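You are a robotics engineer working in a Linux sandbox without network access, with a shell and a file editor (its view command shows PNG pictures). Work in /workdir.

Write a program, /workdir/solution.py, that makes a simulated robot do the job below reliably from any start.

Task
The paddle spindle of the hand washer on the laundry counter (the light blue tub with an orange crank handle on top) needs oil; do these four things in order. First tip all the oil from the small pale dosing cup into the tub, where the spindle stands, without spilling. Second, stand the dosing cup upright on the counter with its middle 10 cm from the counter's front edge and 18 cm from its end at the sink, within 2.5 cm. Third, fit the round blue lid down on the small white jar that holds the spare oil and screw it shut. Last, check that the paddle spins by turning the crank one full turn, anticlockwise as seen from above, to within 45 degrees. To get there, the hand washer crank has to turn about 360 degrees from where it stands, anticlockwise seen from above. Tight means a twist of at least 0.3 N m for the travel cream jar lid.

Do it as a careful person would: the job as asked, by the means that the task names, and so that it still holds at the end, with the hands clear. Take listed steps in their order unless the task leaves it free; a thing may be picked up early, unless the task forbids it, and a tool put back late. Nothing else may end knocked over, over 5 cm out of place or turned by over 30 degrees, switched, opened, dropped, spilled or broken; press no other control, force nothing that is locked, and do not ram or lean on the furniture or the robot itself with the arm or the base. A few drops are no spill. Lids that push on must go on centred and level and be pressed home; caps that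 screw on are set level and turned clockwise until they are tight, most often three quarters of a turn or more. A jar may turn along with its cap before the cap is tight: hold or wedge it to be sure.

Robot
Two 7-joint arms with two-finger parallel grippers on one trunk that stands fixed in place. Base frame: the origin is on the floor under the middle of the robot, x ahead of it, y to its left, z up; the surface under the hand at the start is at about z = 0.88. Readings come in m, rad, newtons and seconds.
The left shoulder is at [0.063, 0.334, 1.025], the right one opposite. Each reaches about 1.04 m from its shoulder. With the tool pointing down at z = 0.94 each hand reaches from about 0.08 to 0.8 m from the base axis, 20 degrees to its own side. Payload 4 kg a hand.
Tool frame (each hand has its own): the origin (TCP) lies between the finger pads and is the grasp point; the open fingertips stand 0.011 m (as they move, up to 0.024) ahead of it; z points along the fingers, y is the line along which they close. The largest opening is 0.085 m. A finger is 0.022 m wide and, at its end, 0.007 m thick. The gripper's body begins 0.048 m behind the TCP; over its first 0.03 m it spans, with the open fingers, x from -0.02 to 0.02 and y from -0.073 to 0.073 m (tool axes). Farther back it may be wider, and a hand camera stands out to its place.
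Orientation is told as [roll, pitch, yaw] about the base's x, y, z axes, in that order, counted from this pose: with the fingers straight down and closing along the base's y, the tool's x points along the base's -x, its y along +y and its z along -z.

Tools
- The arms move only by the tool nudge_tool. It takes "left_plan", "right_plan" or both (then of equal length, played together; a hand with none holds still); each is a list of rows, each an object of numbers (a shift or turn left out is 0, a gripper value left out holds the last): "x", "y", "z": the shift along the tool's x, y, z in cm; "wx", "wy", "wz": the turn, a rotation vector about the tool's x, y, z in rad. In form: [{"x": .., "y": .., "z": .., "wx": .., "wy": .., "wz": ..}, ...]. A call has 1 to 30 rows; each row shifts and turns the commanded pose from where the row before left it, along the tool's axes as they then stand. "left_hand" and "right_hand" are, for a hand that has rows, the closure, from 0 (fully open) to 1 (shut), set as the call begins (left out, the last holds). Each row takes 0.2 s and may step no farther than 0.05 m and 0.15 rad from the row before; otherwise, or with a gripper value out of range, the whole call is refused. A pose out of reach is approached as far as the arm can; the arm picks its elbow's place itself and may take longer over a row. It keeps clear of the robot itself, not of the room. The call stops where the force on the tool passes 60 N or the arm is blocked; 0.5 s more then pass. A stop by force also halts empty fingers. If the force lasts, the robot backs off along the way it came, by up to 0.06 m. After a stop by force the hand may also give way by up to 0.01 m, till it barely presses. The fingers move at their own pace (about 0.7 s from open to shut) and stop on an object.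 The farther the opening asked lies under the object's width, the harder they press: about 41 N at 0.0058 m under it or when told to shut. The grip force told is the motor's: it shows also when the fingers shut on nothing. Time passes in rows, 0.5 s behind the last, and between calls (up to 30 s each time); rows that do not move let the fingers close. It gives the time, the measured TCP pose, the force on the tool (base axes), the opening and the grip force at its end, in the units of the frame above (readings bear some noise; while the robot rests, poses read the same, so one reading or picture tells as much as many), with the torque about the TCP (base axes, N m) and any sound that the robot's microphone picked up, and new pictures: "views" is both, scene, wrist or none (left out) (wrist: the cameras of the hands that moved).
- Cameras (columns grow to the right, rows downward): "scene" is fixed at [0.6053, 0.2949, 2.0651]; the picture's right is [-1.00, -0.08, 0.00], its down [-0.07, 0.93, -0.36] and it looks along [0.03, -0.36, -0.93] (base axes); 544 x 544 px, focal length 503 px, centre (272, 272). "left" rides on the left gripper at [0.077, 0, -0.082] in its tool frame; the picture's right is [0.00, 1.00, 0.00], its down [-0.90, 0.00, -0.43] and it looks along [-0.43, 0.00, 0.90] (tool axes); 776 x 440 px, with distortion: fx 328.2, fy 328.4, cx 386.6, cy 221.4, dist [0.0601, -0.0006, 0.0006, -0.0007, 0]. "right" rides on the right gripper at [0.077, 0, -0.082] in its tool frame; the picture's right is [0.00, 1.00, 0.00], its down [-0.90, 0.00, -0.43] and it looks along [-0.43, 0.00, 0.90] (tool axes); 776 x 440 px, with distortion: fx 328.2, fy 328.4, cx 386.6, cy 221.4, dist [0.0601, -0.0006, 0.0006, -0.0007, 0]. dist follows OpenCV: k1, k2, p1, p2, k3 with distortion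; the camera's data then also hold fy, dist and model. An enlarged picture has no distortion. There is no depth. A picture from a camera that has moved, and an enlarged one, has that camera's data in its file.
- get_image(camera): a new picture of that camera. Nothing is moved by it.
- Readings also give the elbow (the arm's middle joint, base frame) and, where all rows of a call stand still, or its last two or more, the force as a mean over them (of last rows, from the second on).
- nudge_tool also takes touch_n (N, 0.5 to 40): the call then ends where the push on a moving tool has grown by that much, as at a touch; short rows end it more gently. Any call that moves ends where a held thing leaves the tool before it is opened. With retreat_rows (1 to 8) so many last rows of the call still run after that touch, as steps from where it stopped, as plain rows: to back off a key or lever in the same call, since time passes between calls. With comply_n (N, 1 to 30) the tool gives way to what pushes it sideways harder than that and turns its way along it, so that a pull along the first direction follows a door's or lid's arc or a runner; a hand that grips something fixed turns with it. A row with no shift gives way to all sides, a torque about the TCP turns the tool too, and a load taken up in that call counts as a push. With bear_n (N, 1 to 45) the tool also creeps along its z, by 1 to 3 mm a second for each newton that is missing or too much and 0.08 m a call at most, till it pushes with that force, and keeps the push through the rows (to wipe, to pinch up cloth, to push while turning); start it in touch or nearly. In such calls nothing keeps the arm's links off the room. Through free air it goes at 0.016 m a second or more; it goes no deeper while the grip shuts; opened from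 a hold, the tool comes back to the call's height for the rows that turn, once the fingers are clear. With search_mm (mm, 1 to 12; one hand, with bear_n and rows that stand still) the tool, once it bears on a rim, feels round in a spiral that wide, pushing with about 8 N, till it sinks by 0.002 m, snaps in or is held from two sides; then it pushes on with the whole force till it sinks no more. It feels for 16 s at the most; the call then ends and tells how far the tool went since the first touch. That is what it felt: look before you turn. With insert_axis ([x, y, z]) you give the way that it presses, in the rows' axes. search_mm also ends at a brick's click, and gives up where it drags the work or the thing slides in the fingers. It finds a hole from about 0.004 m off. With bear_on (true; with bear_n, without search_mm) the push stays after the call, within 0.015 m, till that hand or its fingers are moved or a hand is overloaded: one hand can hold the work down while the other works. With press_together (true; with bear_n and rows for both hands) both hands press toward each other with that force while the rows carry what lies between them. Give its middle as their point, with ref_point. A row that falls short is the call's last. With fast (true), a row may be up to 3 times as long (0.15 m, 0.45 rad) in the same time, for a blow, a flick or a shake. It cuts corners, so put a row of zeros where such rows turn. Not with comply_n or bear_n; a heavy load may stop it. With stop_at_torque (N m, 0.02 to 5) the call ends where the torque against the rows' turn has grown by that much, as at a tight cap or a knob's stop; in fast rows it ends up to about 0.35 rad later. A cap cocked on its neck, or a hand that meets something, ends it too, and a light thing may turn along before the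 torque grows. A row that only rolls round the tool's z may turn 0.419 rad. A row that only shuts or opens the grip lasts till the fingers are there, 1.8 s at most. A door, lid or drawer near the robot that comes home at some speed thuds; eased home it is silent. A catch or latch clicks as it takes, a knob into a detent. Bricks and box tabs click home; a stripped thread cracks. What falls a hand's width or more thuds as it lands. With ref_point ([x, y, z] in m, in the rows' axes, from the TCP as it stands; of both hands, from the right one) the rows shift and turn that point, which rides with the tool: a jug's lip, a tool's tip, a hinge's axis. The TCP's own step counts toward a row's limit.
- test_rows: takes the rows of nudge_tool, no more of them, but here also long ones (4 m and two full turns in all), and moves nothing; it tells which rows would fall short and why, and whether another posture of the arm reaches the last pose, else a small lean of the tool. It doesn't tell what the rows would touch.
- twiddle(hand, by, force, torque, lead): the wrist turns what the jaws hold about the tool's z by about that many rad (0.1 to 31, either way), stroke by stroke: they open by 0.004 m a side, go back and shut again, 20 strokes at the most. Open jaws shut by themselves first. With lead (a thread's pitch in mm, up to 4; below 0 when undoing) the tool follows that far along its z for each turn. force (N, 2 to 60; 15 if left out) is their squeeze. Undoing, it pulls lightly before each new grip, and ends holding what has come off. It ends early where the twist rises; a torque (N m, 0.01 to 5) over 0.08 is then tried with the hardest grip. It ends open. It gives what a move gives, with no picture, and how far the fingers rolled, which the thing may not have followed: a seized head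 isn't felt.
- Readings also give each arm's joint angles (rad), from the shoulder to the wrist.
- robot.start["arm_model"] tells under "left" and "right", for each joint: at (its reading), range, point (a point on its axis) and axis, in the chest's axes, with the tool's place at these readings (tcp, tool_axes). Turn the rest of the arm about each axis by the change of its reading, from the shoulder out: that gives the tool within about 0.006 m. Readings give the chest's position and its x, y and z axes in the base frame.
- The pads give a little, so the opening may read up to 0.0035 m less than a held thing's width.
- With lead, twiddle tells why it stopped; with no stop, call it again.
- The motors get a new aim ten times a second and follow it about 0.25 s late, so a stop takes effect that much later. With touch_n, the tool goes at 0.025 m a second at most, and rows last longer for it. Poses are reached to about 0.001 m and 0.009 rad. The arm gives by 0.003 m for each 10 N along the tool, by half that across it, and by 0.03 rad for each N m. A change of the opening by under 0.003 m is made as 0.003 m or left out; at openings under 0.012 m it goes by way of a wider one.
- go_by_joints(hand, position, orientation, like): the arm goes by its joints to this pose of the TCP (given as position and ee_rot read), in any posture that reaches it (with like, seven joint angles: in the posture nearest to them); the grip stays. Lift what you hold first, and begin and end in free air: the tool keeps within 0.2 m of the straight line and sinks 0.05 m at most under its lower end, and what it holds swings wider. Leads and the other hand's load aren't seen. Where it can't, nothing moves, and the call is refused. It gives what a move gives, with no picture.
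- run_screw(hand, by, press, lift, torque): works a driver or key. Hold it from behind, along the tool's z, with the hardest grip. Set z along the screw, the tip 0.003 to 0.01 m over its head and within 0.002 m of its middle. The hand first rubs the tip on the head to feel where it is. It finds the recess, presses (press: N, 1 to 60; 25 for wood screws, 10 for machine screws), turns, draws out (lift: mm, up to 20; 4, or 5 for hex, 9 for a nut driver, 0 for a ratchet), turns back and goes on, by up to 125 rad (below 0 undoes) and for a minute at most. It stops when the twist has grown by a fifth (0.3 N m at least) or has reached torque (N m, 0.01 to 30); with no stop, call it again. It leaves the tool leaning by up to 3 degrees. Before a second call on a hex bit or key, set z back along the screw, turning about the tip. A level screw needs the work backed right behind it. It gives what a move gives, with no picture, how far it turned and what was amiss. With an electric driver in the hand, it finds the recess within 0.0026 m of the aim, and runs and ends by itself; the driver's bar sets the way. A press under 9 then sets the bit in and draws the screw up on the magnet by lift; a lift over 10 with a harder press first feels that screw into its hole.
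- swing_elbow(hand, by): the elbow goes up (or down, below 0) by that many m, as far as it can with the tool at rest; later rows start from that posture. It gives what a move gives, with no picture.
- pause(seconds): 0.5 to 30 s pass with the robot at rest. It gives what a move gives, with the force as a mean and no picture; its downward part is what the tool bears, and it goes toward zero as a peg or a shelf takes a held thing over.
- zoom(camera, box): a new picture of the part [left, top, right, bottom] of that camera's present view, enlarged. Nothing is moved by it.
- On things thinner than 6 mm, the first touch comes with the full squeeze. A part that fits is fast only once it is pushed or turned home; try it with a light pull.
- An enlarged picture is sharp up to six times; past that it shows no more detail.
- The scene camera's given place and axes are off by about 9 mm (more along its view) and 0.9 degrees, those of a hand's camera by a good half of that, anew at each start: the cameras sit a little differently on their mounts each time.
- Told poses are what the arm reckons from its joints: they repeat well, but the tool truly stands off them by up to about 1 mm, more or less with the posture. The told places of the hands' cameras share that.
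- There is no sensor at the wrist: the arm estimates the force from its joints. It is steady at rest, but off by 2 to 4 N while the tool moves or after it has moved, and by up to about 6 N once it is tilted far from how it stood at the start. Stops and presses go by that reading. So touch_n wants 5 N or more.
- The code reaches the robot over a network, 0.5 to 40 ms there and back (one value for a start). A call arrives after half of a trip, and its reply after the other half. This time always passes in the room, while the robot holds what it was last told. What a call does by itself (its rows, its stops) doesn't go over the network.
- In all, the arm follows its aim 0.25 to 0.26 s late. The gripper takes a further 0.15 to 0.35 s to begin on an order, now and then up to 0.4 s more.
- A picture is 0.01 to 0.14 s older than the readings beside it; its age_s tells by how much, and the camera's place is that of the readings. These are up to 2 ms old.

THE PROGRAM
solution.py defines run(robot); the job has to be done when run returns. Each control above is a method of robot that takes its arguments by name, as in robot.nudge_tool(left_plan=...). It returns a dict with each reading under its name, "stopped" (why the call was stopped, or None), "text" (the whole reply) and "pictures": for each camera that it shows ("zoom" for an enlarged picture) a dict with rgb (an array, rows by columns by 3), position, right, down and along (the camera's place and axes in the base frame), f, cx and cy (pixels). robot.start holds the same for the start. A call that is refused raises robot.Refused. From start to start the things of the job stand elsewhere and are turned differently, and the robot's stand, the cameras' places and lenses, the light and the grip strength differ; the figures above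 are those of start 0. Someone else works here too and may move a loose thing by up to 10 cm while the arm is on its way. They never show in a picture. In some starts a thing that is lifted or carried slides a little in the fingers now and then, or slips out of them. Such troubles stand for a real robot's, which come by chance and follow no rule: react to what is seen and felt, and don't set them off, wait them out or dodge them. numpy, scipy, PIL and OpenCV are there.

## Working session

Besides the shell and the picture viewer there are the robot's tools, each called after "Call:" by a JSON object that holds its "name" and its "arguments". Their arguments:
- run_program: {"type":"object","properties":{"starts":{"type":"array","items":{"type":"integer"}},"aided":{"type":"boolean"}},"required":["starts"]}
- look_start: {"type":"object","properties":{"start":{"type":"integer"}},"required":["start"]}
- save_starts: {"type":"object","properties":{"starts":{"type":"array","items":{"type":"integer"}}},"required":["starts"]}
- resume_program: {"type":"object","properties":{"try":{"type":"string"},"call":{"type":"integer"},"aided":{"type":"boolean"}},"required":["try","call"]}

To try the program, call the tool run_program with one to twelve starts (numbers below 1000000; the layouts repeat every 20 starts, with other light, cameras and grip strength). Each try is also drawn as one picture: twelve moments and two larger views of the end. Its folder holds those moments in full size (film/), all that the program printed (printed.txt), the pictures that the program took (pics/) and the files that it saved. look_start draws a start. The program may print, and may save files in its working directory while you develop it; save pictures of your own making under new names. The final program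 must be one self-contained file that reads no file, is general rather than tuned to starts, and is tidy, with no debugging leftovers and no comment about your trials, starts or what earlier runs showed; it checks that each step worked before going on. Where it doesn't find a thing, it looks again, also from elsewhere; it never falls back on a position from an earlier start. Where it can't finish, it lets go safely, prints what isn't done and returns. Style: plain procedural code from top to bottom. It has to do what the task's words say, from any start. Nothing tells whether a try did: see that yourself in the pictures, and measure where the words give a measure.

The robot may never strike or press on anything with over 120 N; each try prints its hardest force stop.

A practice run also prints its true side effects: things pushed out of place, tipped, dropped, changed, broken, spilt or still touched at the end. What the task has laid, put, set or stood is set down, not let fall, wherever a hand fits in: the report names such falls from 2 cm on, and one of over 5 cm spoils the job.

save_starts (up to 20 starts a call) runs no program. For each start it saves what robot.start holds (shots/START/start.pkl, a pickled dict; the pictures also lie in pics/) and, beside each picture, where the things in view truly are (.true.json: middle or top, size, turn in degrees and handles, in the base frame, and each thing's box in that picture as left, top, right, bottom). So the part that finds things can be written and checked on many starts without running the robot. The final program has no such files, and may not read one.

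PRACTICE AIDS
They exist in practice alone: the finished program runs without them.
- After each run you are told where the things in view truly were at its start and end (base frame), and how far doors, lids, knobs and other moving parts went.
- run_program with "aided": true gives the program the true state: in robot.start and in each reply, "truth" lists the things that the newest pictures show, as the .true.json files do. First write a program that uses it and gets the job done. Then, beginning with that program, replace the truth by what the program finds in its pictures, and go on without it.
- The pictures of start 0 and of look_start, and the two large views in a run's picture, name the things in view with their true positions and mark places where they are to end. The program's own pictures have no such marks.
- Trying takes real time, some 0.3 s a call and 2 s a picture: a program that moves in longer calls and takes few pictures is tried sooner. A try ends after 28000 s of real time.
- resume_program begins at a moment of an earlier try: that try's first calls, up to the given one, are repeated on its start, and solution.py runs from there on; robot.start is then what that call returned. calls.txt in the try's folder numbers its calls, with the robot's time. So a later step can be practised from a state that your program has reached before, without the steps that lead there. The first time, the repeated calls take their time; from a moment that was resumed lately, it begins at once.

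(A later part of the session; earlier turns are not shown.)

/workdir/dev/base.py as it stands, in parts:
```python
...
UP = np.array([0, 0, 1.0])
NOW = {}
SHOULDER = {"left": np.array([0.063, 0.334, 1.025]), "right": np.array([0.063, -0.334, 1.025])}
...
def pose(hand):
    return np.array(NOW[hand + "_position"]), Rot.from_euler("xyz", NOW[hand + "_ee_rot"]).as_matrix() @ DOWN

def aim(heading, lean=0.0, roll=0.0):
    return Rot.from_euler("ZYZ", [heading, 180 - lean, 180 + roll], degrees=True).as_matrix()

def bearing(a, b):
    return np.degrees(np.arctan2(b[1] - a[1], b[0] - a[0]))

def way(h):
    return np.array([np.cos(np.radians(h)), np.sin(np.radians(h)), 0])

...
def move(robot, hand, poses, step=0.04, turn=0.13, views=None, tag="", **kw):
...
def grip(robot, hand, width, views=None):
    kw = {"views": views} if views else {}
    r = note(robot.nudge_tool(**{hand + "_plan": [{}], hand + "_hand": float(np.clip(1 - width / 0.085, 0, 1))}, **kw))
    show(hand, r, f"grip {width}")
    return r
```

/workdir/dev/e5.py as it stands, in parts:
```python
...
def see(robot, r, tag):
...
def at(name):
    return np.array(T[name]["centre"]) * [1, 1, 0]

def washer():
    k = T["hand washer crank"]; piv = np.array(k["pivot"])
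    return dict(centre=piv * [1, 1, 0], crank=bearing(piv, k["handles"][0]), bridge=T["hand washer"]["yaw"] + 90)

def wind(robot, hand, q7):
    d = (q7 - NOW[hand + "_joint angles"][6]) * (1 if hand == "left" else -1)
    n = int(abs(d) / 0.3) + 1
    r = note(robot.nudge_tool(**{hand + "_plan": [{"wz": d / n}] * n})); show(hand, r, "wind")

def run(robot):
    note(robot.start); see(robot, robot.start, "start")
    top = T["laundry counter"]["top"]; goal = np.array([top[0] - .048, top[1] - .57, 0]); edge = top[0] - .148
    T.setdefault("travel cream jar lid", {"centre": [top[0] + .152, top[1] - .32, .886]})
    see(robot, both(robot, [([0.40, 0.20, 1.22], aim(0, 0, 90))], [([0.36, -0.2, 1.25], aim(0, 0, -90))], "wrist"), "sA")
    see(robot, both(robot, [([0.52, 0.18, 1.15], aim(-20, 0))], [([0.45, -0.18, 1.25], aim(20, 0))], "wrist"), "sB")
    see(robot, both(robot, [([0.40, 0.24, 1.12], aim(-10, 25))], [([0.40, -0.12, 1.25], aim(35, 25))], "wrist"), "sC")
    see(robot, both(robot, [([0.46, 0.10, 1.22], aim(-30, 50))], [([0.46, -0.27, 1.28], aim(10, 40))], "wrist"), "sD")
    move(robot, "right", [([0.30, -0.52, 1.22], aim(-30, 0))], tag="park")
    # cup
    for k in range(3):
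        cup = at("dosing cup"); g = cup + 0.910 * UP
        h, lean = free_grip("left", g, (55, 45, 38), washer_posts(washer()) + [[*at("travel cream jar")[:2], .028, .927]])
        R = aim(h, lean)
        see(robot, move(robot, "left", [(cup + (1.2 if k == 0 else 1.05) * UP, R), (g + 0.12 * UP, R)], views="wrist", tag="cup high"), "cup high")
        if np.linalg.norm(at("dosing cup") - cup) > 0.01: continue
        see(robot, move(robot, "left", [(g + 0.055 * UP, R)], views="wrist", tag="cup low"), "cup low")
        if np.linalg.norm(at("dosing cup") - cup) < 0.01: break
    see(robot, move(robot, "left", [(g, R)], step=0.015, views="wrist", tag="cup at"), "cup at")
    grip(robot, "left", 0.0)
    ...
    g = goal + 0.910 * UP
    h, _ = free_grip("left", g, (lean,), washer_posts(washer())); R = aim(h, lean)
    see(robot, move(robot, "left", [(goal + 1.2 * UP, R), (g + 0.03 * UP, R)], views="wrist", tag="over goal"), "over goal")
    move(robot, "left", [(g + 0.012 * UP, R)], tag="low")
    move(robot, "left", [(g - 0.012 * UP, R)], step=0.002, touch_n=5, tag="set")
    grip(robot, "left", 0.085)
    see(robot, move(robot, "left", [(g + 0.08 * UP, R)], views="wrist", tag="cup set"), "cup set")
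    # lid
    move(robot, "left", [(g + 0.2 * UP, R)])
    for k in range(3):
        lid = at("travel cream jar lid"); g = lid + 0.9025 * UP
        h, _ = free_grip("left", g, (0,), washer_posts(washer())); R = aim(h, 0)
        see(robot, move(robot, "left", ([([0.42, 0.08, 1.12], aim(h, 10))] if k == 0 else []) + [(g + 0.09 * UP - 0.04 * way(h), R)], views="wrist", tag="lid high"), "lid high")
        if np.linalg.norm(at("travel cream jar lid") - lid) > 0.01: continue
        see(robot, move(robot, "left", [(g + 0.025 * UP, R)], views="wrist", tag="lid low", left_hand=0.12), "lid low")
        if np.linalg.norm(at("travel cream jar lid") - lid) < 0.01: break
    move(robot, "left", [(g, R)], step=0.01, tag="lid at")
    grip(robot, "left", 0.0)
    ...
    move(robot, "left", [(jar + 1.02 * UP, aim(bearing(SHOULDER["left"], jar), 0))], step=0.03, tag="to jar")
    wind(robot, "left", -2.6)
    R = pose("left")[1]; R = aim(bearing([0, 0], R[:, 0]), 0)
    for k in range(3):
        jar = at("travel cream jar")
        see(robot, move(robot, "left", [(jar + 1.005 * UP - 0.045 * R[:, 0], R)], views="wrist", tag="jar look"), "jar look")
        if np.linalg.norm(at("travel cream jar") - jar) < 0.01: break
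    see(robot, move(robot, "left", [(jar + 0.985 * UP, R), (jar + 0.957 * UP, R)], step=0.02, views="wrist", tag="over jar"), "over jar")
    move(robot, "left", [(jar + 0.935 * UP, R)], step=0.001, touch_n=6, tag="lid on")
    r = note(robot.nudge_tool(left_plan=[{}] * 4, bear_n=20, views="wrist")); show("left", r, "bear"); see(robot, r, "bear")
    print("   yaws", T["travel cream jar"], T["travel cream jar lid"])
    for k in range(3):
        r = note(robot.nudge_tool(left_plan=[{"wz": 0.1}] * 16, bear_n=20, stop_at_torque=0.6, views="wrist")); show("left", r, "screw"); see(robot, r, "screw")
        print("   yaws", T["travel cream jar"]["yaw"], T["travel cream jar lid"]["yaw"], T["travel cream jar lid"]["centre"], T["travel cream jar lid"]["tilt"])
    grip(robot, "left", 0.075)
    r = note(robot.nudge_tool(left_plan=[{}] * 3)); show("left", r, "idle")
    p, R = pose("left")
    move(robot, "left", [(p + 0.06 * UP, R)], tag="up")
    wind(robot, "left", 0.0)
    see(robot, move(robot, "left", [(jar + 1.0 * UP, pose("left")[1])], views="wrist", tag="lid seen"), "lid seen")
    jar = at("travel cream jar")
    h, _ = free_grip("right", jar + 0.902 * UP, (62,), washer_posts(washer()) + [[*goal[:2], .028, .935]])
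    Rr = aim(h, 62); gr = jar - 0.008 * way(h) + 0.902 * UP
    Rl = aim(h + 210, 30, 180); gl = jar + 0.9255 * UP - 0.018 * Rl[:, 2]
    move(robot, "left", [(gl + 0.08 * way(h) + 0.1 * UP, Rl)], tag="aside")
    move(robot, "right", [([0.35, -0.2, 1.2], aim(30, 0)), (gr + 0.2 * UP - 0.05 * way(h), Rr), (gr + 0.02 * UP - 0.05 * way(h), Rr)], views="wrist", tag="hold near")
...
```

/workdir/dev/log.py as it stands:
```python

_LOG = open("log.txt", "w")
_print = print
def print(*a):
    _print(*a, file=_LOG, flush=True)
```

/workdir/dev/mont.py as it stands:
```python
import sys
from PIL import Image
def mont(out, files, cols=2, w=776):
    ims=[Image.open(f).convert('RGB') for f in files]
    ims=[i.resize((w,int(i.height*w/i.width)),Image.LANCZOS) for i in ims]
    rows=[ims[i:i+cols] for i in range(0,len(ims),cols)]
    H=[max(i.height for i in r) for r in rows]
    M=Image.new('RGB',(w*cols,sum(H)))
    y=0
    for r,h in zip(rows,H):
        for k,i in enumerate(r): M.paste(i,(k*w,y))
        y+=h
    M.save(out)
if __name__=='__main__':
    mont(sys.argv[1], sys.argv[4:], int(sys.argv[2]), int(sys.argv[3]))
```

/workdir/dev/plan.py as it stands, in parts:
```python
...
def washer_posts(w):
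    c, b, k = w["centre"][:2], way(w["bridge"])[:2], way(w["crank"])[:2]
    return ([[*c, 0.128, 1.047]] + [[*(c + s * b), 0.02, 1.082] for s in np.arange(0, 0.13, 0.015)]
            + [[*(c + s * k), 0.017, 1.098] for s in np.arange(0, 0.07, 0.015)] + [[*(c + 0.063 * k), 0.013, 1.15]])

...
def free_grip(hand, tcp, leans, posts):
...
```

```bash
cd /workdir; grep MOVED runs/007_start2/log.txt runs/007_start17/log.txt | cut -c1-170 | grep -v "crank\|pour\|tub\|back\|goal"; tail -5 runs/007_start8/calls.txt | cut -c1-200; python - <<'E'
import json,glob
for s in range(20):
    t=json.load(open(glob.glob(f'shots/{s}/pics/*scene.true.json')[0])) if glob.glob(f'shots/{s}/pics/*scene.true.json') else None
    if s==0: print(type(t), t if not isinstance(t,list) else t[0])
E
cat dev/kin.py | tail -20; cat dev/rect.py
```

```text
runs/007_start2/log.txt:   MOVED cup lift dosing cup [0.27, 0.146, 0.908] -> [0.272, 0.146, 0.928] 0
runs/007_start2/log.txt:   MOVED cup set dosing cup [0.329, -0.191, 0.939] -> [0.331, -0.192, 0.908] 0
runs/007_start2/log.txt:   MOVED lid lift travel cream jar lid [0.53, 0.06, 0.886] -> [0.53, 0.059, 0.976] 0
runs/007_start2/log.txt:   MOVED jar look travel cream jar lid [0.53, 0.059, 0.976] -> [0.32, 0.231, 0.987] 0
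runs/007_start2/log.txt:   MOVED over jar travel cream jar lid [0.32, 0.231, 0.987] -> [0.286, 0.261, 0.941] 0
runs/007_start2/log.txt:   MOVED bear travel cream jar lid [0.286, 0.261, 0.941] -> [0.286, 0.261, 0.927] 0
runs/007_start17/log.txt:   MOVED cup lift dosing cup [0.469, -0.09, 0.908] -> [0.468, -0.09, 0.928] 1
runs/007_start17/log.txt:   MOVED cup set dosing cup [0.328, -0.191, 0.948] -> [0.329, -0.19, 0.908] 0
runs/007_start17/log.txt:   MOVED lid lift travel cream jar lid [0.53, 0.06, 0.886] -> [0.529, 0.059, 0.976] 1
runs/007_start17/log.txt:   MOVED jar look travel cream jar lid [0.529, 0.059, 0.976] -> [0.32, 0.235, 0.989] 0
runs/007_start17/log.txt:   MOVED over jar travel cream jar lid [0.32, 0.235, 0.989] -> [0.293, 0.272, 0.94] 0
runs/007_start17/log.txt:   MOVED bear travel cream jar lid [0.293, 0.272, 0.94] -> [0.294, 0.272, 0.927] 0
102 343.6 s nudge_tool
103 346.1 s nudge_tool
104 348.3 s nudge_tool
105 350.5 s nudge_tool
106 353.0 s nudge_tool
<class 'dict'> {'time_s': 0.0, 'things': [{'name': 'dosing cup', 'centre': [0.375, -0.196, 0.908], 'size': [0.056, 0.056, 0.055], 'yaw': -148.0, 'tilt': 0, 'foot_top_z': [0.88, 0.935], 'box': [368, 252, 392, 278]}, {'name': 'hand washer', 'centre': [0.714, -0.296, 0.98], 'size': [0.26, 0.269, 0.2], 'yaw': 69.0, 'tilt': 0, 'foot_top_z': [0.88, 1.08], 'box': [185, 150, 298, 268]}, {'name': 'laundry counter', 'top': [0.478, 0.33, 0.88], 'size': [1.4, 0.24], 'yaw': -90.0}, {'name': 'travel cream jar', 'centre': [0.38, 0.288, 0.903], 'size': [0.056, 0.056, 0.047], 'yaw': 10.0, 'tilt': 0, 'foot_top_z': [0.88, 0.927], 'box': [365, 461, 394, 490]}, {'name': 'hand washer crank', 'centre': [0.739, -0.306, 1.028], 'handles': [[0.78, -0.321, 1.123]], 'moves': 'turns', 'axis': [0.0, 0.0, 1.0], 'pivot': [0.721, -0.299, 1.08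], 'now': -0.0, 'shut_open': [0.0, 360.0], 'box': [205, 158, 252, 236]}, {'name': 'blue sock', 'centre': [0.478, 0.035, 0.883], 'corners': [[0.4, -0.032, 0.883], [0.456, -0.079, 0.883], [0.525, 0.119, 0.883], [0.469, 0.134, 0.883]], 'top_z': 0.884, 'own_corners': [[0.528, 0.111, 0.883], [0.469, 0.134, 0.883], [0.4, -0.032, 0.883], [0.456, -0.079, 0.883]], 'lies_open': 1.0, 'box': [308, 312, 367, 403]}, {'name': 'scouring sponge', 'centre': [0.45, -0.37, 0.896], 'corners': [[0.421, -0.326, 0.896], [0.421, -0.414, 0.896], [0.479, -0.414, 0.896], [0.478, -0.325, 0.896]], 'top_z': 0.912, 'box': [336, 187, 361, 224]}]}
        for t in json.load(open(f'/workdir/shots/{s}/pics/000_{c}.true.json'))['things']: seen.setdefault(t['name'],t)
    return seen
SH={'left':np.array([0.063,0.334]),'right':np.array([0.063,-0.334])}
def radial(hand,p): d=np.array(p[:2])-SH[hand]; return np.degrees(np.arctan2(d[1],d[0]))
if __name__=='__main__':
    np.set_printoptions(precision=2,suppress=True,linewidth=200)
    for s in range(20):
        T=truth(s); cup=np.array(T['dosing cup']['centre']); piv=np.array(T['hand washer crank']['pivot']); jar=np.array(T['travel cream jar']['centre'])
        top=T['laundry counter']['top']; goal=np.array([top[0]-.048,top[1]-.57,.92])
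        out=[]
        def t(name,hand,p,lean,flip=True,dh=0):
            h=radial(hand,p); q0=[-np.radians(h),0.6,0,1.5,0,0.8,-0.1 if flip else 3]
            q,e=ik(hand,np.array(p),aim(h+dh,lean,flip),q0); out.append(f"{name} e{e*1000:.0f} q4={q[3]:.2f} q6={q[5]:.2f}")
        t('cup','left',[*cup[:2],.92],0); t('goal','left',goal,0); t('goalup','left',goal+[0,0,.12],0)
        h=np.radians(radial('left',piv)); u=np.array([np.cos(h),np.sin(h),0])
        t('prepour','left',[*(piv-0.06*u)[:2],1.15],30); t('pour','left',[*(piv-0.06*u)[:2],1.13],118)
        t('hold','right',[*jar[:2],.9],68)
        h=np.radians(radial('right',piv)); u=np.array([np.cos(h),np.sin(h),0])
        t('far','right',[*(piv+0.063*u)[:2],1.135],45);t('near','right',[*(piv-0.063*u)[:2],1.135],45)
        print(s,' | '.join(out))
import json, numpy as np, cv2
def rect(png, origin, ex, ey, xr, yr, s=2000, grid=0.01):
    c=json.load(open(png.replace('.png','.json'))); im=cv2.imread(png)
    xs=np.arange(xr[0],xr[1],1/s); ys=np.arange(yr[1],yr[0],-1/s)
    X,Y=np.meshgrid(xs,ys)
    P=np.array(origin)+X[...,None]*np.array(ex)+Y[...,None]*np.array(ey)-c['position']
    z=P@c['along']; u=P@c['right']/z; v=P@c['down']/z
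    if 'dist' in c:
        r2=u*u+v*v; k=1+c['dist'][0]*r2+c['dist'][1]*r2*r2; u=u*k; v=v*k
    o=cv2.remap(im,(u*c['f']+c['cx']-.5).astype('f4'),(v*c['f']+c['cy']-.5).astype('f4'),cv2.INTER_CUBIC)
    o=(255*(o/255.)**0.7).astype('u1')
    g=o.copy()
    for x in np.arange(np.ceil(xr[0]/grid)*grid,xr[1],grid):
        i=int(round((x-xr[0])*s)); cv2.line(g,(i,0),(i,o.shape[0]),(0,255,255),1)
    for y in np.arange(np.ceil(yr[0]/grid)*grid,yr[1],grid):
        i=int(round((yr[1]-y)*s)); cv2.line(g,(0,i),(o.shape[1],i),(0,255,255),1)
    o=cv2.addWeighted(o,.75,g,.25,0)
    for x in np.arange(np.ceil(xr[0]/grid)*grid,xr[1],grid*2):
        cv2.putText(o,f'{x*1000:.0f}',(int((x-xr[0])*s),12),0,0.35,(0,0,255))
    for y in np.arange(np.ceil(yr[0]/grid)*grid,yr[1],grid*2):
        cv2.putText(o,f'{y*1000:.0f}',(0,int((yr[1]-y)*s)),0,0.35,(0,0,255))
    return o
```

```bash
cd /workdir; python - <<'E'
s=open('dev/e5.py').read()
s=s.replace('''    move(robot, "right", [([0.30, -0.52, 1.22], aim(-30, 0))], tag="park")
''','''    see(robot, move(robot, "right", [([0.30, -0.30, 1.20], aim(0, 20))], views="wrist", tag="corner"), "corner")
    see(robot, move(robot, "right", [([0.30, -0.52, 1.22], aim(-30, 0))], views="wrist", tag="park"), "park")
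''')
a=s.index('    for k in range(3):\n        lid = at(')
b=s.index('    move(robot, "left", [(jar + 0.935 * UP, R)], step=0.001')
new='''    for attempt in range(4):
        for k in range(3):
            lid = at("travel cream jar lid"); g = lid + 0.9025 * UP
            h, _ = free_grip("left", g, (0,), washer_posts(washer())); R = aim(h, 0)
            see(robot, move(robot, "left", ([([0.42, 0.08, 1.12], aim(h, 10))] if k == 0 else []) + [(g + 0.09 * UP - 0.04 * way(h), R)], views="wrist", tag="lid high", left_hand=0.0), "lid high")
            if np.linalg.norm(at("travel cream jar lid") - lid) > 0.01: continue
            see(robot, move(robot, "left", [(g + 0.025 * UP, R)], views="wrist", tag="lid low", left_hand=0.12), "lid low")
            if np.linalg.norm(at("travel cream jar lid") - lid) < 0.01: break
        see(robot, move(robot, "left", [(g, R)], step=0.01, views="wrist", tag="lid at"), "lid at")
        if np.linalg.norm(at("travel cream jar lid") - lid) > 0.01: continue
        grip(robot, "left", 0.0)
        see(robot, move(robot, "left", [(g + 0.02 * UP, R), (g + 0.065 * UP, R)], step=0.015, views="wrist", tag="lid lift"), "lid lift")
        for k in range(3):
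            if NOW["left_width"] < 0.04: break
            jar = at("travel cream jar")
            if k == 0:
                R = aim(bearing(SHOULDER["left"], jar), 0)
                move(robot, "left", [(jar + 0.975 * UP, R)], step=0.03, tag="to jar")
                if NOW["left_width"] < 0.04: break
                wind(robot, "left", -2.2)
                if NOW["left_width"] < 0.04: break
                R = pose("left")[1]; R = aim(bearing([0, 0], R[:, 0]), 0)
            see(robot, move(robot, "left", [(jar + 0.975 * UP - 0.055 * R[:, 0], R)], views="wrist", tag="jar look"), "jar look")
            if np.linalg.norm(at("travel cream jar") - jar) < 0.01: break
        if NOW["left_width"] > 0.04:
            see(robot, move(robot, "left", [(jar + 0.975 * UP, R), (jar + 0.957 * UP, R)], step=0.02, views="wrist", tag="over jar"), "over jar")
        if NOW["left_width"] > 0.04: break
        print("   LOST LID", NOW["text"][-300:])
        p, R = pose("left")
        see(robot, move(robot, "left", [(p * [1, 1, 0] + 1.12 * UP, R)], views="wrist", tag="lost", left_hand=0.0), "lost")
        wind(robot, "left", 0.0)
        see(robot, robot.get_image(camera="scene"), "lost scene")
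'''
s=s[:a]+new+s[b:]
s=s.replace('[{"wz": 0.1}] * 16','[{"wz": 0.1}] * 13')
s=s.replace('''    p, R = pose("left")
    move(robot, "left", [(p + 0.06 * UP, R)], tag="up")''','''    p, R = pose("left")
    move(robot, "left", [(p + 0.06 * UP, R)], tag="up")''')
s=s.replace('''    # lid
''','''    see(robot, move(robot, "left", [(g + 0.2 * UP, R)], views="wrist", tag="cup check"), "cup check")
    # lid
''').replace('''    move(robot, "left", [(g + 0.2 * UP, R)])
''','')
open('dev/e6.py','w').write(s)
E
cat dev/base.py dev/log.py dev/plan.py dev/e6.py > solution.py; python -c "import ast;ast.parse(open('solution.py').read())"
```

```text
(no output)
```

Call:
{"name": "run_program", "arguments": {"starts": [1,3,4,5,6,7,9,10,15], "aided": true}}

```text
start 1: the program ran to its end; ended at 191 s after 78 calls; force stops 0; side effects: none; picture: runs/008_start1/film.png
truly, at the start (base frame, m): dosing cup middle [0.399, -0.189, 0.908], turned -79.0 degrees; hand washer middle [0.618, -0.17, 0.98], turned -90.0 degrees; laundry counter top [0.378, 0.38, 0.88], turned -90.0 degrees; travel cream jar middle [0.269, 0.353, 0.903], turned 125.0 degrees; hand washer crank middle [0.591, -0.17, 1.028], turned to -0.0 degrees (shut 0.0, open 360.0); blue sock middle [0.378, 0.085, 0.883], its own corners [[0.427, 0.161, 0.883], [0.369, 0.184, 0.883], [0.3, 0.018, 0.883], [0.356, -0.029, 0.883]], 100% lying open; scouring sponge middle [0.35, -0.32, 0.896]; travel cream jar lid middle [0.53, 0.06, 0.886], turned 90.0 degrees; red sock middle [0.486, 0.304, 0.883], its own corners [[0.507, 0.392, 0.883], [0.444, 0.394, 0.883], [0.436, 0.215, 0.883], [0.505, 0.189, 0.883]], 100% lying open; laundry soap bar middle [0.61, 0.17, 0.893], turned 90.0 degrees
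truly, at the end (base frame, m): dosing cup middle [0.33, -0.188, 0.908], turned -79.0 degrees; hand washer middle [0.622, -0.165, 0.98], turned -87.0 degrees; laundry counter top [0.378, 0.38, 0.88], turned -90.0 degrees; travel cream jar middle [0.271, 0.354, 0.903], turned 121.0 degrees; hand washer crank middle [0.595, -0.167, 1.028], turned to 361.6 degrees (shut 0.0, open 360.0); travel cream jar lid middle [0.271, 0.354, 0.924], turned -48.0 degrees; green flannel middle [0.387, 0.553, 0.883], its own corners [[0.524, 0.411, 0.886], [0.531, 0.671, 0.888], [0.267, 0.685, 0.883], [0.259, 0.425, 0.883]], 100% lying open; red sock middle [0.486, 0.304, 0.883], its own corners [[0.507, 0.392, 0.883], [0.444, 0.394, 0.883], [0.436, 0.215, 0.883], [0.505, 0.189, 0.883]], 100% lying open; mould remover spray trigger middle [0.817, 0.0, 1.105], turned to -0.0 degrees (shut 0.0, open 20.0); canvas shoe middle [0.65, 0.48, 0.943], turned 98.0 degrees; mould remover spray middle [0.78, 0.0, 1.015], turned -180.0 degrees; blue sock middle [0.378, 0.085, 0.883], its own corners [[0.427, 0.161, 0.883], [0.369, 0.184, 0.883], [0.3, 0.018, 0.883], [0.356, -0.029, 0.883]], 100% lying open
truly, parts that move: hand washer crank turns from 0 (shut) to 360 (open) degrees: -0 at the start, -0 to 361.6 on the way, 361.6 at the end; mould remover spray trigger turns from 0 (shut) to 20 (open) degrees: -0 at the start, -0 to -0 on the way, -0 at the end; right laundry counter door turns from 0 (shut) to 100 (open) degrees: 0 at the start, 0 to 0 on the way, 0 at the end; top middle laundry counter drawer slides from 0 (shut) to 380 (open) mm: 0 at the start, 0 to 0 on the way, 0 at the end

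start 3: the program ran to its end; ended at 193 s after 78 calls; force stops 0; side effects: none; picture: runs/008_start3/film.png
truly, at the start (base frame, m): dosing cup middle [0.309, -0.059, 0.908], turned 78.0 degrees; hand washer middle [0.635, -0.228, 0.98], turned 83.0 degrees; laundry counter top [0.428, 0.38, 0.88], turned -90.0 degrees; travel cream jar middle [0.352, 0.262, 0.903], turned -123.0 degrees; hand washer crank middle [0.662, -0.231, 1.028], turned to -0.0 degrees (shut 0.0, open 360.0); blue sock middle [0.428, 0.085, 0.883], its own corners [[0.478, 0.161, 0.883], [0.419, 0.184, 0.883], [0.35, 0.018, 0.883], [0.406, -0.029, 0.883]], 100% lying open; scouring sponge middle [0.4, -0.32, 0.896]; travel cream jar lid middle [0.58, 0.06, 0.886], turned 90.0 degrees; red sock middle [0.536, 0.304, 0.883], its own corners [[0.557, 0.392, 0.883], [0.494, 0.394, 0.883], [0.486, 0.214, 0.883], [0.555, 0.189, 0.883]], 100% lying open
truly, at the end (base frame, m): dosing cup middle [0.38, -0.19, 0.908], turned 77.0 degrees; hand washer middle [0.632, -0.228, 0.98], turned 83.0 degrees; laundry counter top [0.428, 0.38, 0.88], turned -90.0 degrees; travel cream jar middle [0.354, 0.261, 0.903], turned -130.0 degrees; hand washer crank middle [0.659, -0.231, 1.028], turned to 360.0 degrees (shut 0.0, open 360.0); travel cream jar lid middle [0.354, 0.261, 0.924], turned -42.0 degrees; red sock middle [0.536, 0.304, 0.883], its own corners [[0.557, 0.392, 0.883], [0.494, 0.394, 0.883], [0.486, 0.214, 0.883], [0.555, 0.189, 0.883]], 100% lying open; green flannel middle [0.437, 0.553, 0.883], its own corners [[0.575, 0.411, 0.886], [0.581, 0.67, 0.888], [0.317, 0.684, 0.883], [0.309, 0.424, 0.883]], 100% lying open; blue sock middle [0.428, 0.085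, 0.883], its own corners [[0.478, 0.161, 0.883], [0.419, 0.184, 0.883], [0.35, 0.018, 0.883], [0.406, -0.029, 0.883]], 100% lying open; canvas shoe middle [0.7, 0.48, 0.943], turned 98.0 degrees; laundry soap bar middle [0.66, 0.17, 0.893], turned 90.0 degrees; scouring sponge middle [0.4, -0.32, 0.896]
truly, parts that move: hand washer crank turns from 0 (shut) to 360 (open) degrees: -0 at the start, -0.9 to 360.3 on the way, 360 at the end; right laundry counter door turns from 0 (shut) to 100 (open) degrees: 0 at the start, 0 to 0 on the way, 0 at the end; mould remover spray trigger turns from 0 (shut) to 20 (open) degrees: -0 at the start, -0 to -0 on the way, -0 at the end; tap spout turns from 0 (shut) to 60 (open) degrees: 0 at the start, 0 to 0 on the way, 0 at the end; hot tap turns from 0 (shut) to 85 (open) degrees: 0 at the start, 0 to 0 on the way, 0 at the end

start 4: the program ran to its end; ended at 204 s after 82 calls; force stops 0; side effects: none; picture: runs/008_start4/film.png
truly, at the start (base frame, m): dosing cup middle [0.42, 0.136, 0.908], turned -113.0 degrees; hand washer middle [0.683, -0.243, 0.98], turned -180.0 degrees; laundry counter top [0.478, 0.38, 0.88], turned -90.0 degrees; travel cream jar middle [0.39, 0.346, 0.903], turned 146.0 degrees; hand washer crank middle [0.683, -0.216, 1.028], turned to -0.0 degrees (shut 0.0, open 360.0); scouring sponge middle [0.45, -0.32, 0.896]; blue sock middle [0.478, 0.085, 0.883], its own corners [[0.528, 0.161, 0.883], [0.469, 0.184, 0.883], [0.4, 0.018, 0.883], [0.456, -0.029, 0.883]], 100% lying open
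truly, at the end (base frame, m): dosing cup middle [0.431, -0.191, 0.908], turned -99.0 degrees; hand washer middle [0.681, -0.242, 0.98], turned -179.0 degrees; laundry counter top [0.478, 0.38, 0.88], turned -90.0 degrees; travel cream jar middle [0.393, 0.346, 0.903], turned 129.0 degrees; hand washer crank middle [0.682, -0.215, 1.028], turned to 357.7 degrees (shut 0.0, open 360.0); travel cream jar lid middle [0.393, 0.346, 0.924], turned -38.0 degrees; green flannel middle [0.487, 0.553, 0.883], its own corners [[0.625, 0.411, 0.886], [0.631, 0.67, 0.888], [0.367, 0.684, 0.883], [0.359, 0.424, 0.883]], 100% lying open; red sock middle [0.586, 0.304, 0.883], its own corners [[0.607, 0.392, 0.883], [0.544, 0.394, 0.883], [0.536, 0.214, 0.883], [0.605, 0.189, 0.883]], 100% lying open; canvas shoe middle [0.75, 0.48, 0.943], turned 98.0 degrees; scouring sponge middle [0.45, -0.32, 0.896]; blue sock middle [0.478, 0.085, 0.883], its own corners [[0.528, 0.161, 0.883], [0.469, 0.184, 0.883], [0.4, 0.018, 0.883], [0.456, -0.029, 0.883]], 100% lying open; washing powder tub middle [0.44, 0.83, 0.924], turned -90.0 degrees
truly, parts that move: hand washer crank turns from 0 (shut) to 360 (open) degrees: -0 at the start, -0 to 358.1 on the way, 357.7 at the end; top middle laundry counter drawer slides from 0 (shut) to 380 (open) mm: 0 at the start, 0 to 0 on the way, 0 at the end; mould remover spray trigger turns from 0 (shut) to 20 (open) degrees: -0 at the start, -0 to -0 on the way, -0 at the end; hot tap turns from 0 (shut) to 85 (open) degrees: 0 at the start, 0 to 0 on the way, 0 at the end

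start 5: the program ran to its end; ended at 189 s after 78 calls; force stops 0; side effects: none; picture: runs/008_start5/film.png
truly, at the start (base frame, m): dosing cup middle [0.446, -0.186, 0.908], turned 148.0 degrees; hand washer middle [0.681, -0.194, 0.98], turned -7.0 degrees; laundry counter top [0.428, 0.38, 0.88], turned -90.0 degrees; travel cream jar middle [0.329, 0.25, 0.903], turned 108.0 degrees; hand washer crank middle [0.678, -0.221, 1.028], turned to 0.0 degrees (shut 0.0, open 360.0); blue sock middle [0.428, 0.085, 0.883], its own corners [[0.478, 0.161, 0.883], [0.419, 0.184, 0.883], [0.35, 0.018, 0.883], [0.406, -0.029, 0.883]], 100% lying open; scouring sponge middle [0.4, -0.32, 0.896]; travel cream jar lid middle [0.58, 0.06, 0.886], turned 90.0 degrees
truly, at the end (base frame, m): dosing cup middle [0.381, -0.191, 0.908], turned 142.0 degrees; hand washer middle [0.68, -0.194, 0.98], turned -6.0 degrees; laundry counter top [0.428, 0.38, 0.88], turned -90.0 degrees; travel cream jar middle [0.332, 0.248, 0.903], turned 102.0 degrees; hand washer crank middle [0.677, -0.22, 1.028], turned to 359.4 degrees (shut 0.0, open 360.0); travel cream jar lid middle [0.332, 0.248, 0.925], turned -35.0 degrees; red sock middle [0.536, 0.304, 0.883], its own corners [[0.557, 0.392, 0.883], [0.494, 0.394, 0.883], [0.486, 0.214, 0.883], [0.555, 0.189, 0.883]], 100% lying open; green flannel middle [0.437, 0.553, 0.883], its own corners [[0.575, 0.411, 0.886], [0.581, 0.67, 0.888], [0.317, 0.684, 0.883], [0.309, 0.424, 0.883]], 100% lying open; blue sock middle [0.428, 0.085, 0.883], its own corners [[0.478, 0.161, 0.883], [0.419, 0.184, 0.883], [0.35, 0.018, 0.883], [0.406, -0.029, 0.883]], 100% lying open; mould remover spray trigger middle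 [0.867, 0.0, 1.105], turned to -0.0 degrees (shut 0.0, open 20.0); laundry soap bar middle [0.66, 0.17, 0.893], turned 90.0 degrees; canvas shoe middle [0.7, 0.48, 0.943], turned 98.0 degrees; mould remover spray middle [0.83, 0.0, 1.015], turned -180.0 degrees
truly, parts that move: hand washer crank turns from 0 (shut) to 360 (open) degrees: 0 at the start, 0 to 359.4 on the way, 359.4 at the end; mould remover spray trigger turns from 0 (shut) to 20 (open) degrees: -0 at the start, -0 to -0 on the way, -0 at the end; top middle laundry counter drawer slides from 0 (shut) to 380 (open) mm: 0 at the start, 0 to 0 on the way, 0 at the end; tap spout turns from 0 (shut) to 60 (open) degrees: 0 at the start, 0 to 0 on the way, 0 at the end

start 6: the program ran to its end; ended at 203 s after 82 calls; force stops 0; side effects: none; picture: runs/008_start6/film.png
truly, at the start (base frame, m): dosing cup middle [0.368, -0.151, 0.908], turned -80.0 degrees; hand washer middle [0.705, -0.256, 0.98], turned -180.0 degrees; laundry counter top [0.478, 0.38, 0.88], turned -90.0 degrees; travel cream jar middle [0.353, 0.098, 0.903], turned 85.0 degrees; hand washer crank middle [0.705, -0.23, 1.028], turned to -0.0 degrees (shut 0.0, open 360.0); blue sock middle [0.478, 0.085, 0.883], its own corners [[0.527, 0.161, 0.883], [0.469, 0.184, 0.883], [0.4, 0.018, 0.883], [0.456, -0.029, 0.883]], 100% lying open; scouring sponge middle [0.45, -0.32, 0.896]
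truly, at the end (base frame, m): dosing cup middle [0.43, -0.19, 0.908], turned -71.0 degrees; hand washer middle [0.705, -0.257, 0.98], turned -179.0 degrees; travel cream jar middle [0.355, 0.098, 0.903], turned 82.0 degrees; hand washer crank middle [0.705, -0.23, 1.028], turned to 359.4 degrees (shut 0.0, open 360.0); travel cream jar lid middle [0.355, 0.098, 0.924], turned -69.0 degrees; blue sock middle [0.478, 0.085, 0.883], its own corners [[0.527, 0.161, 0.883], [0.469, 0.184, 0.883], [0.4, 0.018, 0.883], [0.456, -0.029, 0.883]], 100% lying open; red sock middle [0.586, 0.304, 0.883], its own corners [[0.607, 0.392, 0.883], [0.544, 0.394, 0.883], [0.536, 0.215, 0.883], [0.605, 0.189, 0.883]], 100% lying open; laundry soap bar middle [0.71, 0.17, 0.893], turned 90.0 degrees; scouring sponge middle [0.45, -0.32, 0.896]
truly, parts that move: hand washer crank turns from 0 (shut) to 360 (open) degrees: -0 at the start, -0 to 359.5 on the way, 359.4 at the end; right laundry counter door turns from 0 (shut) to 100 (open) degrees: 0 at the start, 0 to 0 on the way, 0 at the end; tap spout turns from 0 (shut) to 60 (open) degrees: 0 at the start, 0 to 0 on the way, 0 at the end; top middle laundry counter drawer slides from 0 (shut) to 380 (open) mm: 0 at the start, 0 to 0 on the way, 0 at the end; mould remover spray trigger turns from 0 (shut) to 20 (open) degrees: -0 at the start, -0 to -0 on the way, -0 at the end; hot tap turns from 0 (shut) to 85 (open) degrees: 0 at the start, 0 to 0 on the way, 0 at the end

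start 7: the program ran to its end; ended at 187 s after 78 calls; force stops 0; side effects: none; picture: runs/008_start7/film.png
truly, at the start (base frame, m): dosing cup middle [0.491, -0.119, 0.908], turned 177.0 degrees; hand washer middle [0.72, -0.252, 0.98], turned -14.0 degrees; laundry counter top [0.428, 0.38, 0.88], turned -90.0 degrees; travel cream jar middle [0.378, 0.352, 0.903], turned -77.0 degrees; hand washer crank middle [0.713, -0.278, 1.028], turned to -0.0 degrees (shut 0.0, open 360.0); blue sock middle [0.428, 0.085, 0.883], its own corners [[0.477, 0.161, 0.883], [0.419, 0.184, 0.883], [0.35, 0.018, 0.883], [0.406, -0.029, 0.883]], 100% lying open; scouring sponge middle [0.4, -0.32, 0.896]; travel cream jar lid middle [0.58, 0.06, 0.886], turned 90.0 degrees
truly, at the end (base frame, m): dosing cup middle [0.381, -0.19, 0.908], turned 166.0 degrees; hand washer middle [0.723, -0.256, 0.98], turned -12.0 degrees; laundry counter top [0.428, 0.38, 0.88], turned -90.0 degrees; travel cream jar middle [0.38, 0.351, 0.903], turned -82.0 degrees; hand washer crank middle [0.716, -0.282, 1.028], turned to 354.6 degrees (shut 0.0, open 360.0); travel cream jar lid middle [0.38, 0.351, 0.925], turned -7.0 degrees; green flannel middle [0.437, 0.553, 0.883], its own corners [[0.574, 0.411, 0.886], [0.581, 0.671, 0.888], [0.317, 0.685, 0.883], [0.309, 0.425, 0.883]], 100% lying open; red sock middle [0.536, 0.304, 0.883], its own corners [[0.557, 0.392, 0.883], [0.494, 0.394, 0.883], [0.486, 0.215, 0.883], [0.555, 0.189, 0.883]], 100% lying open; canvas shoe middle [0.7, 0.48, 0.943], turned 98.0 degrees; mould remover spray trigger middle [0.867, 0.0, 1.105], turned to -0.0 degrees (shut 0.0, open 20.0); laundry soap bar middle [0.66, 0.17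, 0.893], turned 90.0 degrees
truly, parts that move: hand washer crank turns from 0 (shut) to 360 (open) degrees: -0 at the start, -0 to 354.8 on the way, 354.6 at the end; tap spout turns from 0 (shut) to 60 (open) degrees: 0 at the start, 0 to 0 on the way, 0 at the end; hot tap turns from 0 (shut) to 85 (open) degrees: 0 at the start, 0 to 0 on the way, 0 at the end; mould remover spray trigger turns from 0 (shut) to 20 (open) degrees: -0 at the start, -0 to -0 on the way, -0 at the end

start 9: the program ran to its end; ended at 193 s after 78 calls; force stops 0; side effects: sock blue was pushed out of place; picture: runs/008_start9/film.png
truly, at the start (base frame, m): dosing cup middle [0.502, 0.068, 0.911], turned -159.0 degrees; hand washer middle [0.636, -0.259, 0.98], turned 92.0 degrees; laundry counter top [0.428, 0.38, 0.88], turned -90.0 degrees; travel cream jar middle [0.392, 0.233, 0.903], turned 114.0 degrees; hand washer crank middle [0.663, -0.258, 1.028], turned to -0.0 degrees (shut 0.0, open 360.0); blue sock middle [0.429, 0.084, 0.883], its own corners [[0.479, 0.158, 0.883], [0.42, 0.182, 0.883], [0.352, 0.019, 0.883], [0.409, -0.028, 0.883]], 100% lying open; scouring sponge middle [0.4, -0.32, 0.896]; travel cream jar lid middle [0.58, 0.06, 0.886], turned 90.0 degrees; red sock middle [0.536, 0.304, 0.883], its own corners [[0.557, 0.392, 0.883], [0.494, 0.394, 0.883], [0.486, 0.214, 0.883], [0.555, 0.189, 0.883]], 100% lying open
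truly, at the end (base frame, m): dosing cup middle [0.383, -0.195, 0.921], turned 169.0 degrees; hand washer middle [0.635, -0.26, 0.98], turned 93.0 degrees; laundry counter top [0.428, 0.38, 0.88], turned -90.0 degrees; travel cream jar middle [0.393, 0.232, 0.903], turned 111.0 degrees; hand washer crank middle [0.662, -0.258, 1.028], turned to 361.6 degrees (shut 0.0, open 360.0); travel cream jar lid middle [0.393, 0.232, 0.925], turned -44.0 degrees; red sock middle [0.536, 0.304, 0.883], its own corners [[0.557, 0.392, 0.883], [0.494, 0.394, 0.883], [0.486, 0.214, 0.883], [0.555, 0.189, 0.883]], 100% lying open; green flannel middle [0.437, 0.553, 0.883], its own corners [[0.575, 0.411, 0.886], [0.581, 0.67, 0.888], [0.317, 0.684, 0.883], [0.309, 0.424, 0.883]], 100% lying open; laundry soap bar middle [0.66, 0.17, 0.893], turned 90.0 degrees; canvas shoe middle [0.7, 0.48, 0.943], turned 98.0 degrees; scrubbing brush middle [0.78, 0.167, 0.922], turned 95.0 degrees; scouring sponge middle [0.4, -0.32, 0.896]
truly, parts that move: hand washer crank turns from 0 (shut) to 360 (open) degrees: -0 at the start, -0 to 361.6 on the way, 361.6 at the end; mould remover spray trigger turns from 0 (shut) to 20 (open) degrees: -0 at the start, -0 to -0 on the way, -0 at the end; hot tap turns from 0 (shut) to 85 (open) degrees: 0 at the start, 0 to 0 on the way, 0 at the end

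start 10: the program ran to its end; ended at 200 s after 78 calls; force stops 0; side effects: none; picture: runs/008_start10/film.png
truly, at the start (base frame, m): dosing cup middle [0.307, -0.211, 0.908], turned -138.0 degrees; hand washer middle [0.677, -0.219, 0.98], turned 71.0 degrees; laundry counter top [0.428, 0.38, 0.88], turned -90.0 degrees; travel cream jar middle [0.344, 0.339, 0.903], turned 165.0 degrees; hand washer crank middle [0.702, -0.227, 1.028], turned to 0.0 degrees (shut 0.0, open 360.0); blue sock middle [0.428, 0.085, 0.883], its own corners [[0.478, 0.161, 0.883], [0.419, 0.184, 0.883], [0.35, 0.018, 0.883], [0.406, -0.029, 0.883]], 100% lying open; scouring sponge middle [0.4, -0.32, 0.896]; travel cream jar lid middle [0.58, 0.06, 0.886], turned 90.0 degrees
truly, at the end (base frame, m): dosing cup middle [0.379, -0.19, 0.908], turned -132.0 degrees; hand washer middle [0.673, -0.221, 0.98], turned 72.0 degrees; laundry counter top [0.428, 0.38, 0.88], turned -90.0 degrees; travel cream jar middle [0.346, 0.339, 0.903], turned 161.0 degrees; hand washer crank middle [0.698, -0.228, 1.028], turned to 364.1 degrees (shut 0.0, open 360.0); travel cream jar lid middle [0.346, 0.339, 0.924], turned -26.0 degrees; green flannel middle [0.437, 0.553, 0.883], its own corners [[0.575, 0.411, 0.886], [0.581, 0.67, 0.888], [0.317, 0.684, 0.883], [0.309, 0.424, 0.883]], 100% lying open; red sock middle [0.536, 0.304, 0.883], its own corners [[0.557, 0.392, 0.883], [0.494, 0.394, 0.883], [0.486, 0.214, 0.883], [0.555, 0.189, 0.883]], 100% lying open; canvas shoe middle [0.7, 0.48, 0.943], turned 98.0 degrees; mould remover spray trigger middle [0.867, 0.0, 1.105], turned to -0.0 degrees (shut 0.0, open 20.0); blue sock middle [0.428, 0.085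, 0.883], its own corners [[0.478, 0.161, 0.883], [0.419, 0.184, 0.883], [0.35, 0.018, 0.883], [0.406, -0.029, 0.883]], 100% lying open
truly, parts that move: hand washer crank turns from 0 (shut) to 360 (open) degrees: 0 at the start, -0.4 to 364.1 on the way, 364.1 at the end; mould remover spray trigger turns from 0 (shut) to 20 (open) degrees: -0 at the start, -0 to -0 on the way, -0 at the end; right laundry counter door turns from 0 (shut) to 100 (open) degrees: 0 at the start, 0 to 0 on the way, 0 at the end; top middle laundry counter drawer slides from 0 (shut) to 380 (open) mm: 0 at the start, 0 to 0 on the way, 0 at the end; tap spout turns from 0 (shut) to 60 (open) degrees: 0 at the start, 0 to 0 on the way, 0 at the end; hot tap turns from 0 (shut) to 85 (open) degrees: 0 at the start, 0 to 0 on the way, 0 at the end

start 15: the program ran to its end; ended at 193 s after 78 calls; force stops 0; side effects: sock blue was pushed out of place; picture: runs/008_start15/film.png
truly, at the start (base frame, m): dosing cup middle [0.499, 0.162, 0.909], turned -49.0 degrees; hand washer middle [0.665, -0.163, 0.98], turned 166.0 degrees; laundry counter top [0.428, 0.43, 0.88], turned -90.0 degrees; travel cream jar middle [0.304, 0.348, 0.903], turned -17.0 degrees; hand washer crank middle [0.672, -0.137, 1.028], turned to 0.0 degrees (shut 0.0, open 360.0); scouring sponge middle [0.4, -0.27, 0.896]; blue sock middle [0.428, 0.135, 0.883], its own corners [[0.477, 0.21, 0.883], [0.419, 0.234, 0.883], [0.35, 0.068, 0.883], [0.407, 0.021, 0.883]], 100% lying open
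truly, at the end (base frame, m): dosing cup middle [0.387, -0.139, 0.921], turned -85.0 degrees; hand washer middle [0.666, -0.163, 0.98], turned 166.0 degrees; laundry counter top [0.428, 0.43, 0.88], turned -90.0 degrees; travel cream jar middle [0.307, 0.348, 0.903], turned -23.0 degrees; hand washer crank middle [0.672, -0.137, 1.028], turned to 360.8 degrees (shut 0.0, open 360.0); travel cream jar lid middle [0.307, 0.348, 0.924], turned 0.0 degrees; green flannel middle [0.437, 0.603, 0.883], its own corners [[0.574, 0.461, 0.886], [0.581, 0.721, 0.888], [0.317, 0.735, 0.883], [0.309, 0.475, 0.883]], 100% lying open; red sock middle [0.536, 0.354, 0.883], its own corners [[0.557, 0.442, 0.883], [0.494, 0.444, 0.883], [0.486, 0.265, 0.883], [0.555, 0.239, 0.883]], 100% lying open; mould remover spray trigger middle [0.867, 0.05, 1.105], turned to -0.0 degrees (shut 0.0, open 20.0); canvas shoe middle [0.7, 0.53, 0.943], turned 98.0 degrees
truly, parts that move: hand washer crank turns from 0 (shut) to 360 (open) degrees: 0 at the start, -0.1 to 360.8 on the way, 360.8 at the end; top middle laundry counter drawer slides from 0 (shut) to 380 (open) mm: 0 at the start, 0 to 0 on the way, 0 at the end; mould remover spray trigger turns from 0 (shut) to 20 (open) degrees: -0 at the start, -0 to -0 on the way, -0 at the end; hot tap turns from 0 (shut) to 85 (open) degrees: 0 at the start, 0 to 0 on the way, 0 at the end
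```

```bash
cd /workdir; ls runs/008_start9/pics | grep png | head -16 | tr '\n' ' '; for s in 9 15; do grep -E "MOVED|^(grip|lift|set)" runs/008_start$s/log.txt | head -12 | sed -e 's/q \[[^]]*\]//' | cut -c1-200; done; grep -h "MOVED" runs/008_start*/log.txt | grep -v "crank\|pour\|tub\|back\|goal\|cup lift\|cup set\|lid lift\|jar look travel cream jar lid\|over jar travel cream jar lid\|bear"; grep -h "^set" runs/008_start*/log.txt | sed -e 's/q \[[^]]*\]//' | cut -c1-150;  python dev/mont.py /tmp/m.png 2 776 runs/008_start9/pics/{009,011,014}_left.png runs/008_start15/pics/{009,011,014}_left.png
```

```text
000_left.png 000_right.png 000_scene.png 001_left.png 001_right.png 002_left.png 002_right.png 004_left.png 004_right.png 005_left.png 005_right.png 006_right.png 008_right.png 009_left.png 011_left.png 012_left.png grip -31 0 55 0 0.061
grip 0.0 left t 21.5 p [0.5023, 0.0683, 0.91]  elb 1.37 F [-0.4, -0.6, 0.0] M [-0.16, 0.18, -0.07] w 0.0516 34.4 
lift err 0.4mm 0.4deg left t 22.7 p [0.5021, 0.0684, 0.9299]  elb 1.39 F [-1.1, -1.7, -0.5] M [-0.04, 0.04, -0.09] w 0.0516 34.6 
   MOVED cup lift dosing cup [0.502, 0.068, 0.911] -> [0.502, 0.068, 0.931] 8
   MOVED cup lift blue sock [0.429, 0.084, 0.883] -> [0.435, 0.084, 0.886] None
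   MOVED near tub dosing cup [0.502, 0.068, 0.931] -> [0.579, -0.072, 1.201] 9
   MOVED near tub blue sock [0.435, 0.084, 0.886] -> [0.562, -0.058, 1.109] None
   MOVED over tub dosing cup [0.579, -0.072, 1.201] -> [0.665, -0.184, 1.115] 8
   MOVED over tub blue sock [0.562, -0.058, 1.109] -> [0.646, -0.167, 1.022] None
   MOVED pour1 dosing cup [0.665, -0.184, 1.115] -> [0.676, -0.195, 1.121] 59
   MOVED pour1 blue sock [0.646, -0.167, 1.022] -> [0.701, -0.165, 1.048] None
   MOVED poured dosing cup [0.676, -0.195, 1.121] -> [0.649, -0.199, 1.144] 125
grip -22 0 45 20 0.131
grip 0.0 left t 20.0 p [0.4988, 0.1617, 0.9106]  elb 1.35 F [-0.7, -0.5, -0.4] M [0.02, 0.11, 0.06] w 0.0536 29.4 
lift err 0.7mm 0.4deg left t 21.2 p [0.4989, 0.1621, 0.9307]  elb 1.37 F [-0.6, -1.6, -3.0] M [0.07, 0.07, 0.11] w 0.0536 29.5 
   MOVED cup lift dosing cup [0.499, 0.162, 0.909] -> [0.499, 0.162, 0.929] 3
   MOVED cup lift blue sock [0.428, 0.135, 0.883] -> [0.432, 0.136, 0.885] None
   MOVED near tub dosing cup [0.499, 0.162, 0.929] -> [0.486, -0.068, 1.198] 2
   MOVED near tub blue sock [0.432, 0.136, 0.885] -> [0.459, -0.065, 1.106] None
   MOVED over tub dosing cup [0.486, -0.068, 1.198] -> [0.591, -0.161, 1.113] 2
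   MOVED over tub blue sock [0.459, -0.065, 1.106] -> [0.553, -0.163, 1.027] None
   MOVED pour1 dosing cup [0.591, -0.161, 1.113] -> [0.61, -0.176, 1.141] 62
   MOVED pour1 blue sock [0.553, -0.163, 1.027] -> [0.584, -0.23, 1.083] None
   MOVED poured dosing cup [0.61, -0.176, 1.141] -> [0.611, -0.147, 1.16] 127
set err 3.5mm 0.2deg left t 58.7 p [0.3291, -0.1905, 0.9013]  elb 1.37 F [0.1, -0.2, 0.3] M [0.29, -0.01, 0.11] w 0.0495 26.9 stopped in row 12 (left 
set err 5.4mm 0.1deg left t 58.7 p [0.3801, -0.1904, 0.9034]  elb 1.37 F [-0.5, -0.7, -2.6] M [-0.48, -0.43, 0.21] w 0.0511 36.4 stopped in row 13 (le
set err 19.8mm 0.2deg left t 58.7 p [0.3805, -0.1407, 0.9178]  elb 1.35 F [0.0, -3.1, 2.5] M [0.29, 0.27, 0.1] w 0.0542 28.2 stopped in row 6 (left ha
set err 11.6mm 0.1deg left t 60.7 p [0.3808, -0.1902, 0.9096]  elb 1.39 F [0.0, -0.8, 1.7] M [0.32, -0.02, 0.08] w 0.0527 42.0 stopped in row 9 (left 
set err 12.3mm 0.2deg left t 61.8 p [0.43, -0.1905, 0.9103]  elb 1.35 F [-3.0, 1.2, 1.5] M [0.25, -0.28, 0.26] w 0.0518 26.8 stopped in row 9 (left ha
set err 11.9mm 0.2deg left t 56.3 p [0.3807, -0.1908, 0.9099]  elb 1.38 F [-1.1, 1.1, -1.2] M [-0.28, -0.1, -0.35] w 0.0532 41.4 stopped in row 10 (le
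set err 6.2mm 0.3deg left t 58.4 p [0.4299, -0.1903, 0.9042]  elb 1.36 F [-0.8, -0.8, 1.2] M [0.18, -0.11, 0.08] w 0.05 22.4 stopped in row 13 (left h
set err 11.5mm 0.4deg left t 56.4 p [0.3808, -0.1902, 0.9095]  elb 1.37 F [0.8, -0.7, 0.1] M [-0.17, 0.25, -0.32] w 0.052 27.6 stopped in row 11 (left
set err 18.5mm 0.4deg left t 58.0 p [0.3796, -0.1912, 0.9165]  elb 1.38 F [-1.0, -0.5, 5.2] M [0.08, 0.18, -0.11] w 0.0516 35.1 stopped in row 6 (leftTraceback (most recent call last):
  File "/workdir/dev/mont.py", line 15, in <module>
    mont(sys.argv[1], sys.argv[4:], int(sys.argv[2]), int(sys.argv[3]))
    ~~~~^^^^^^^^^^^^^^^^^^^^^^^^^^^^^^^^^^^^^^^^^^^^^^^^^^^^^^^^^^^^^^^
  File "/workdir/dev/mont.py", line 4, in mont
    ims=[Image.open(f).convert('RGB') for f in files]
         ~~~~~~~~~~^^^
    fp = builtins.open(filename, "rb")
FileNotFoundError: [Errno 2] No such file or directory: 'runs/008_start15/pics/011_left.png'
```

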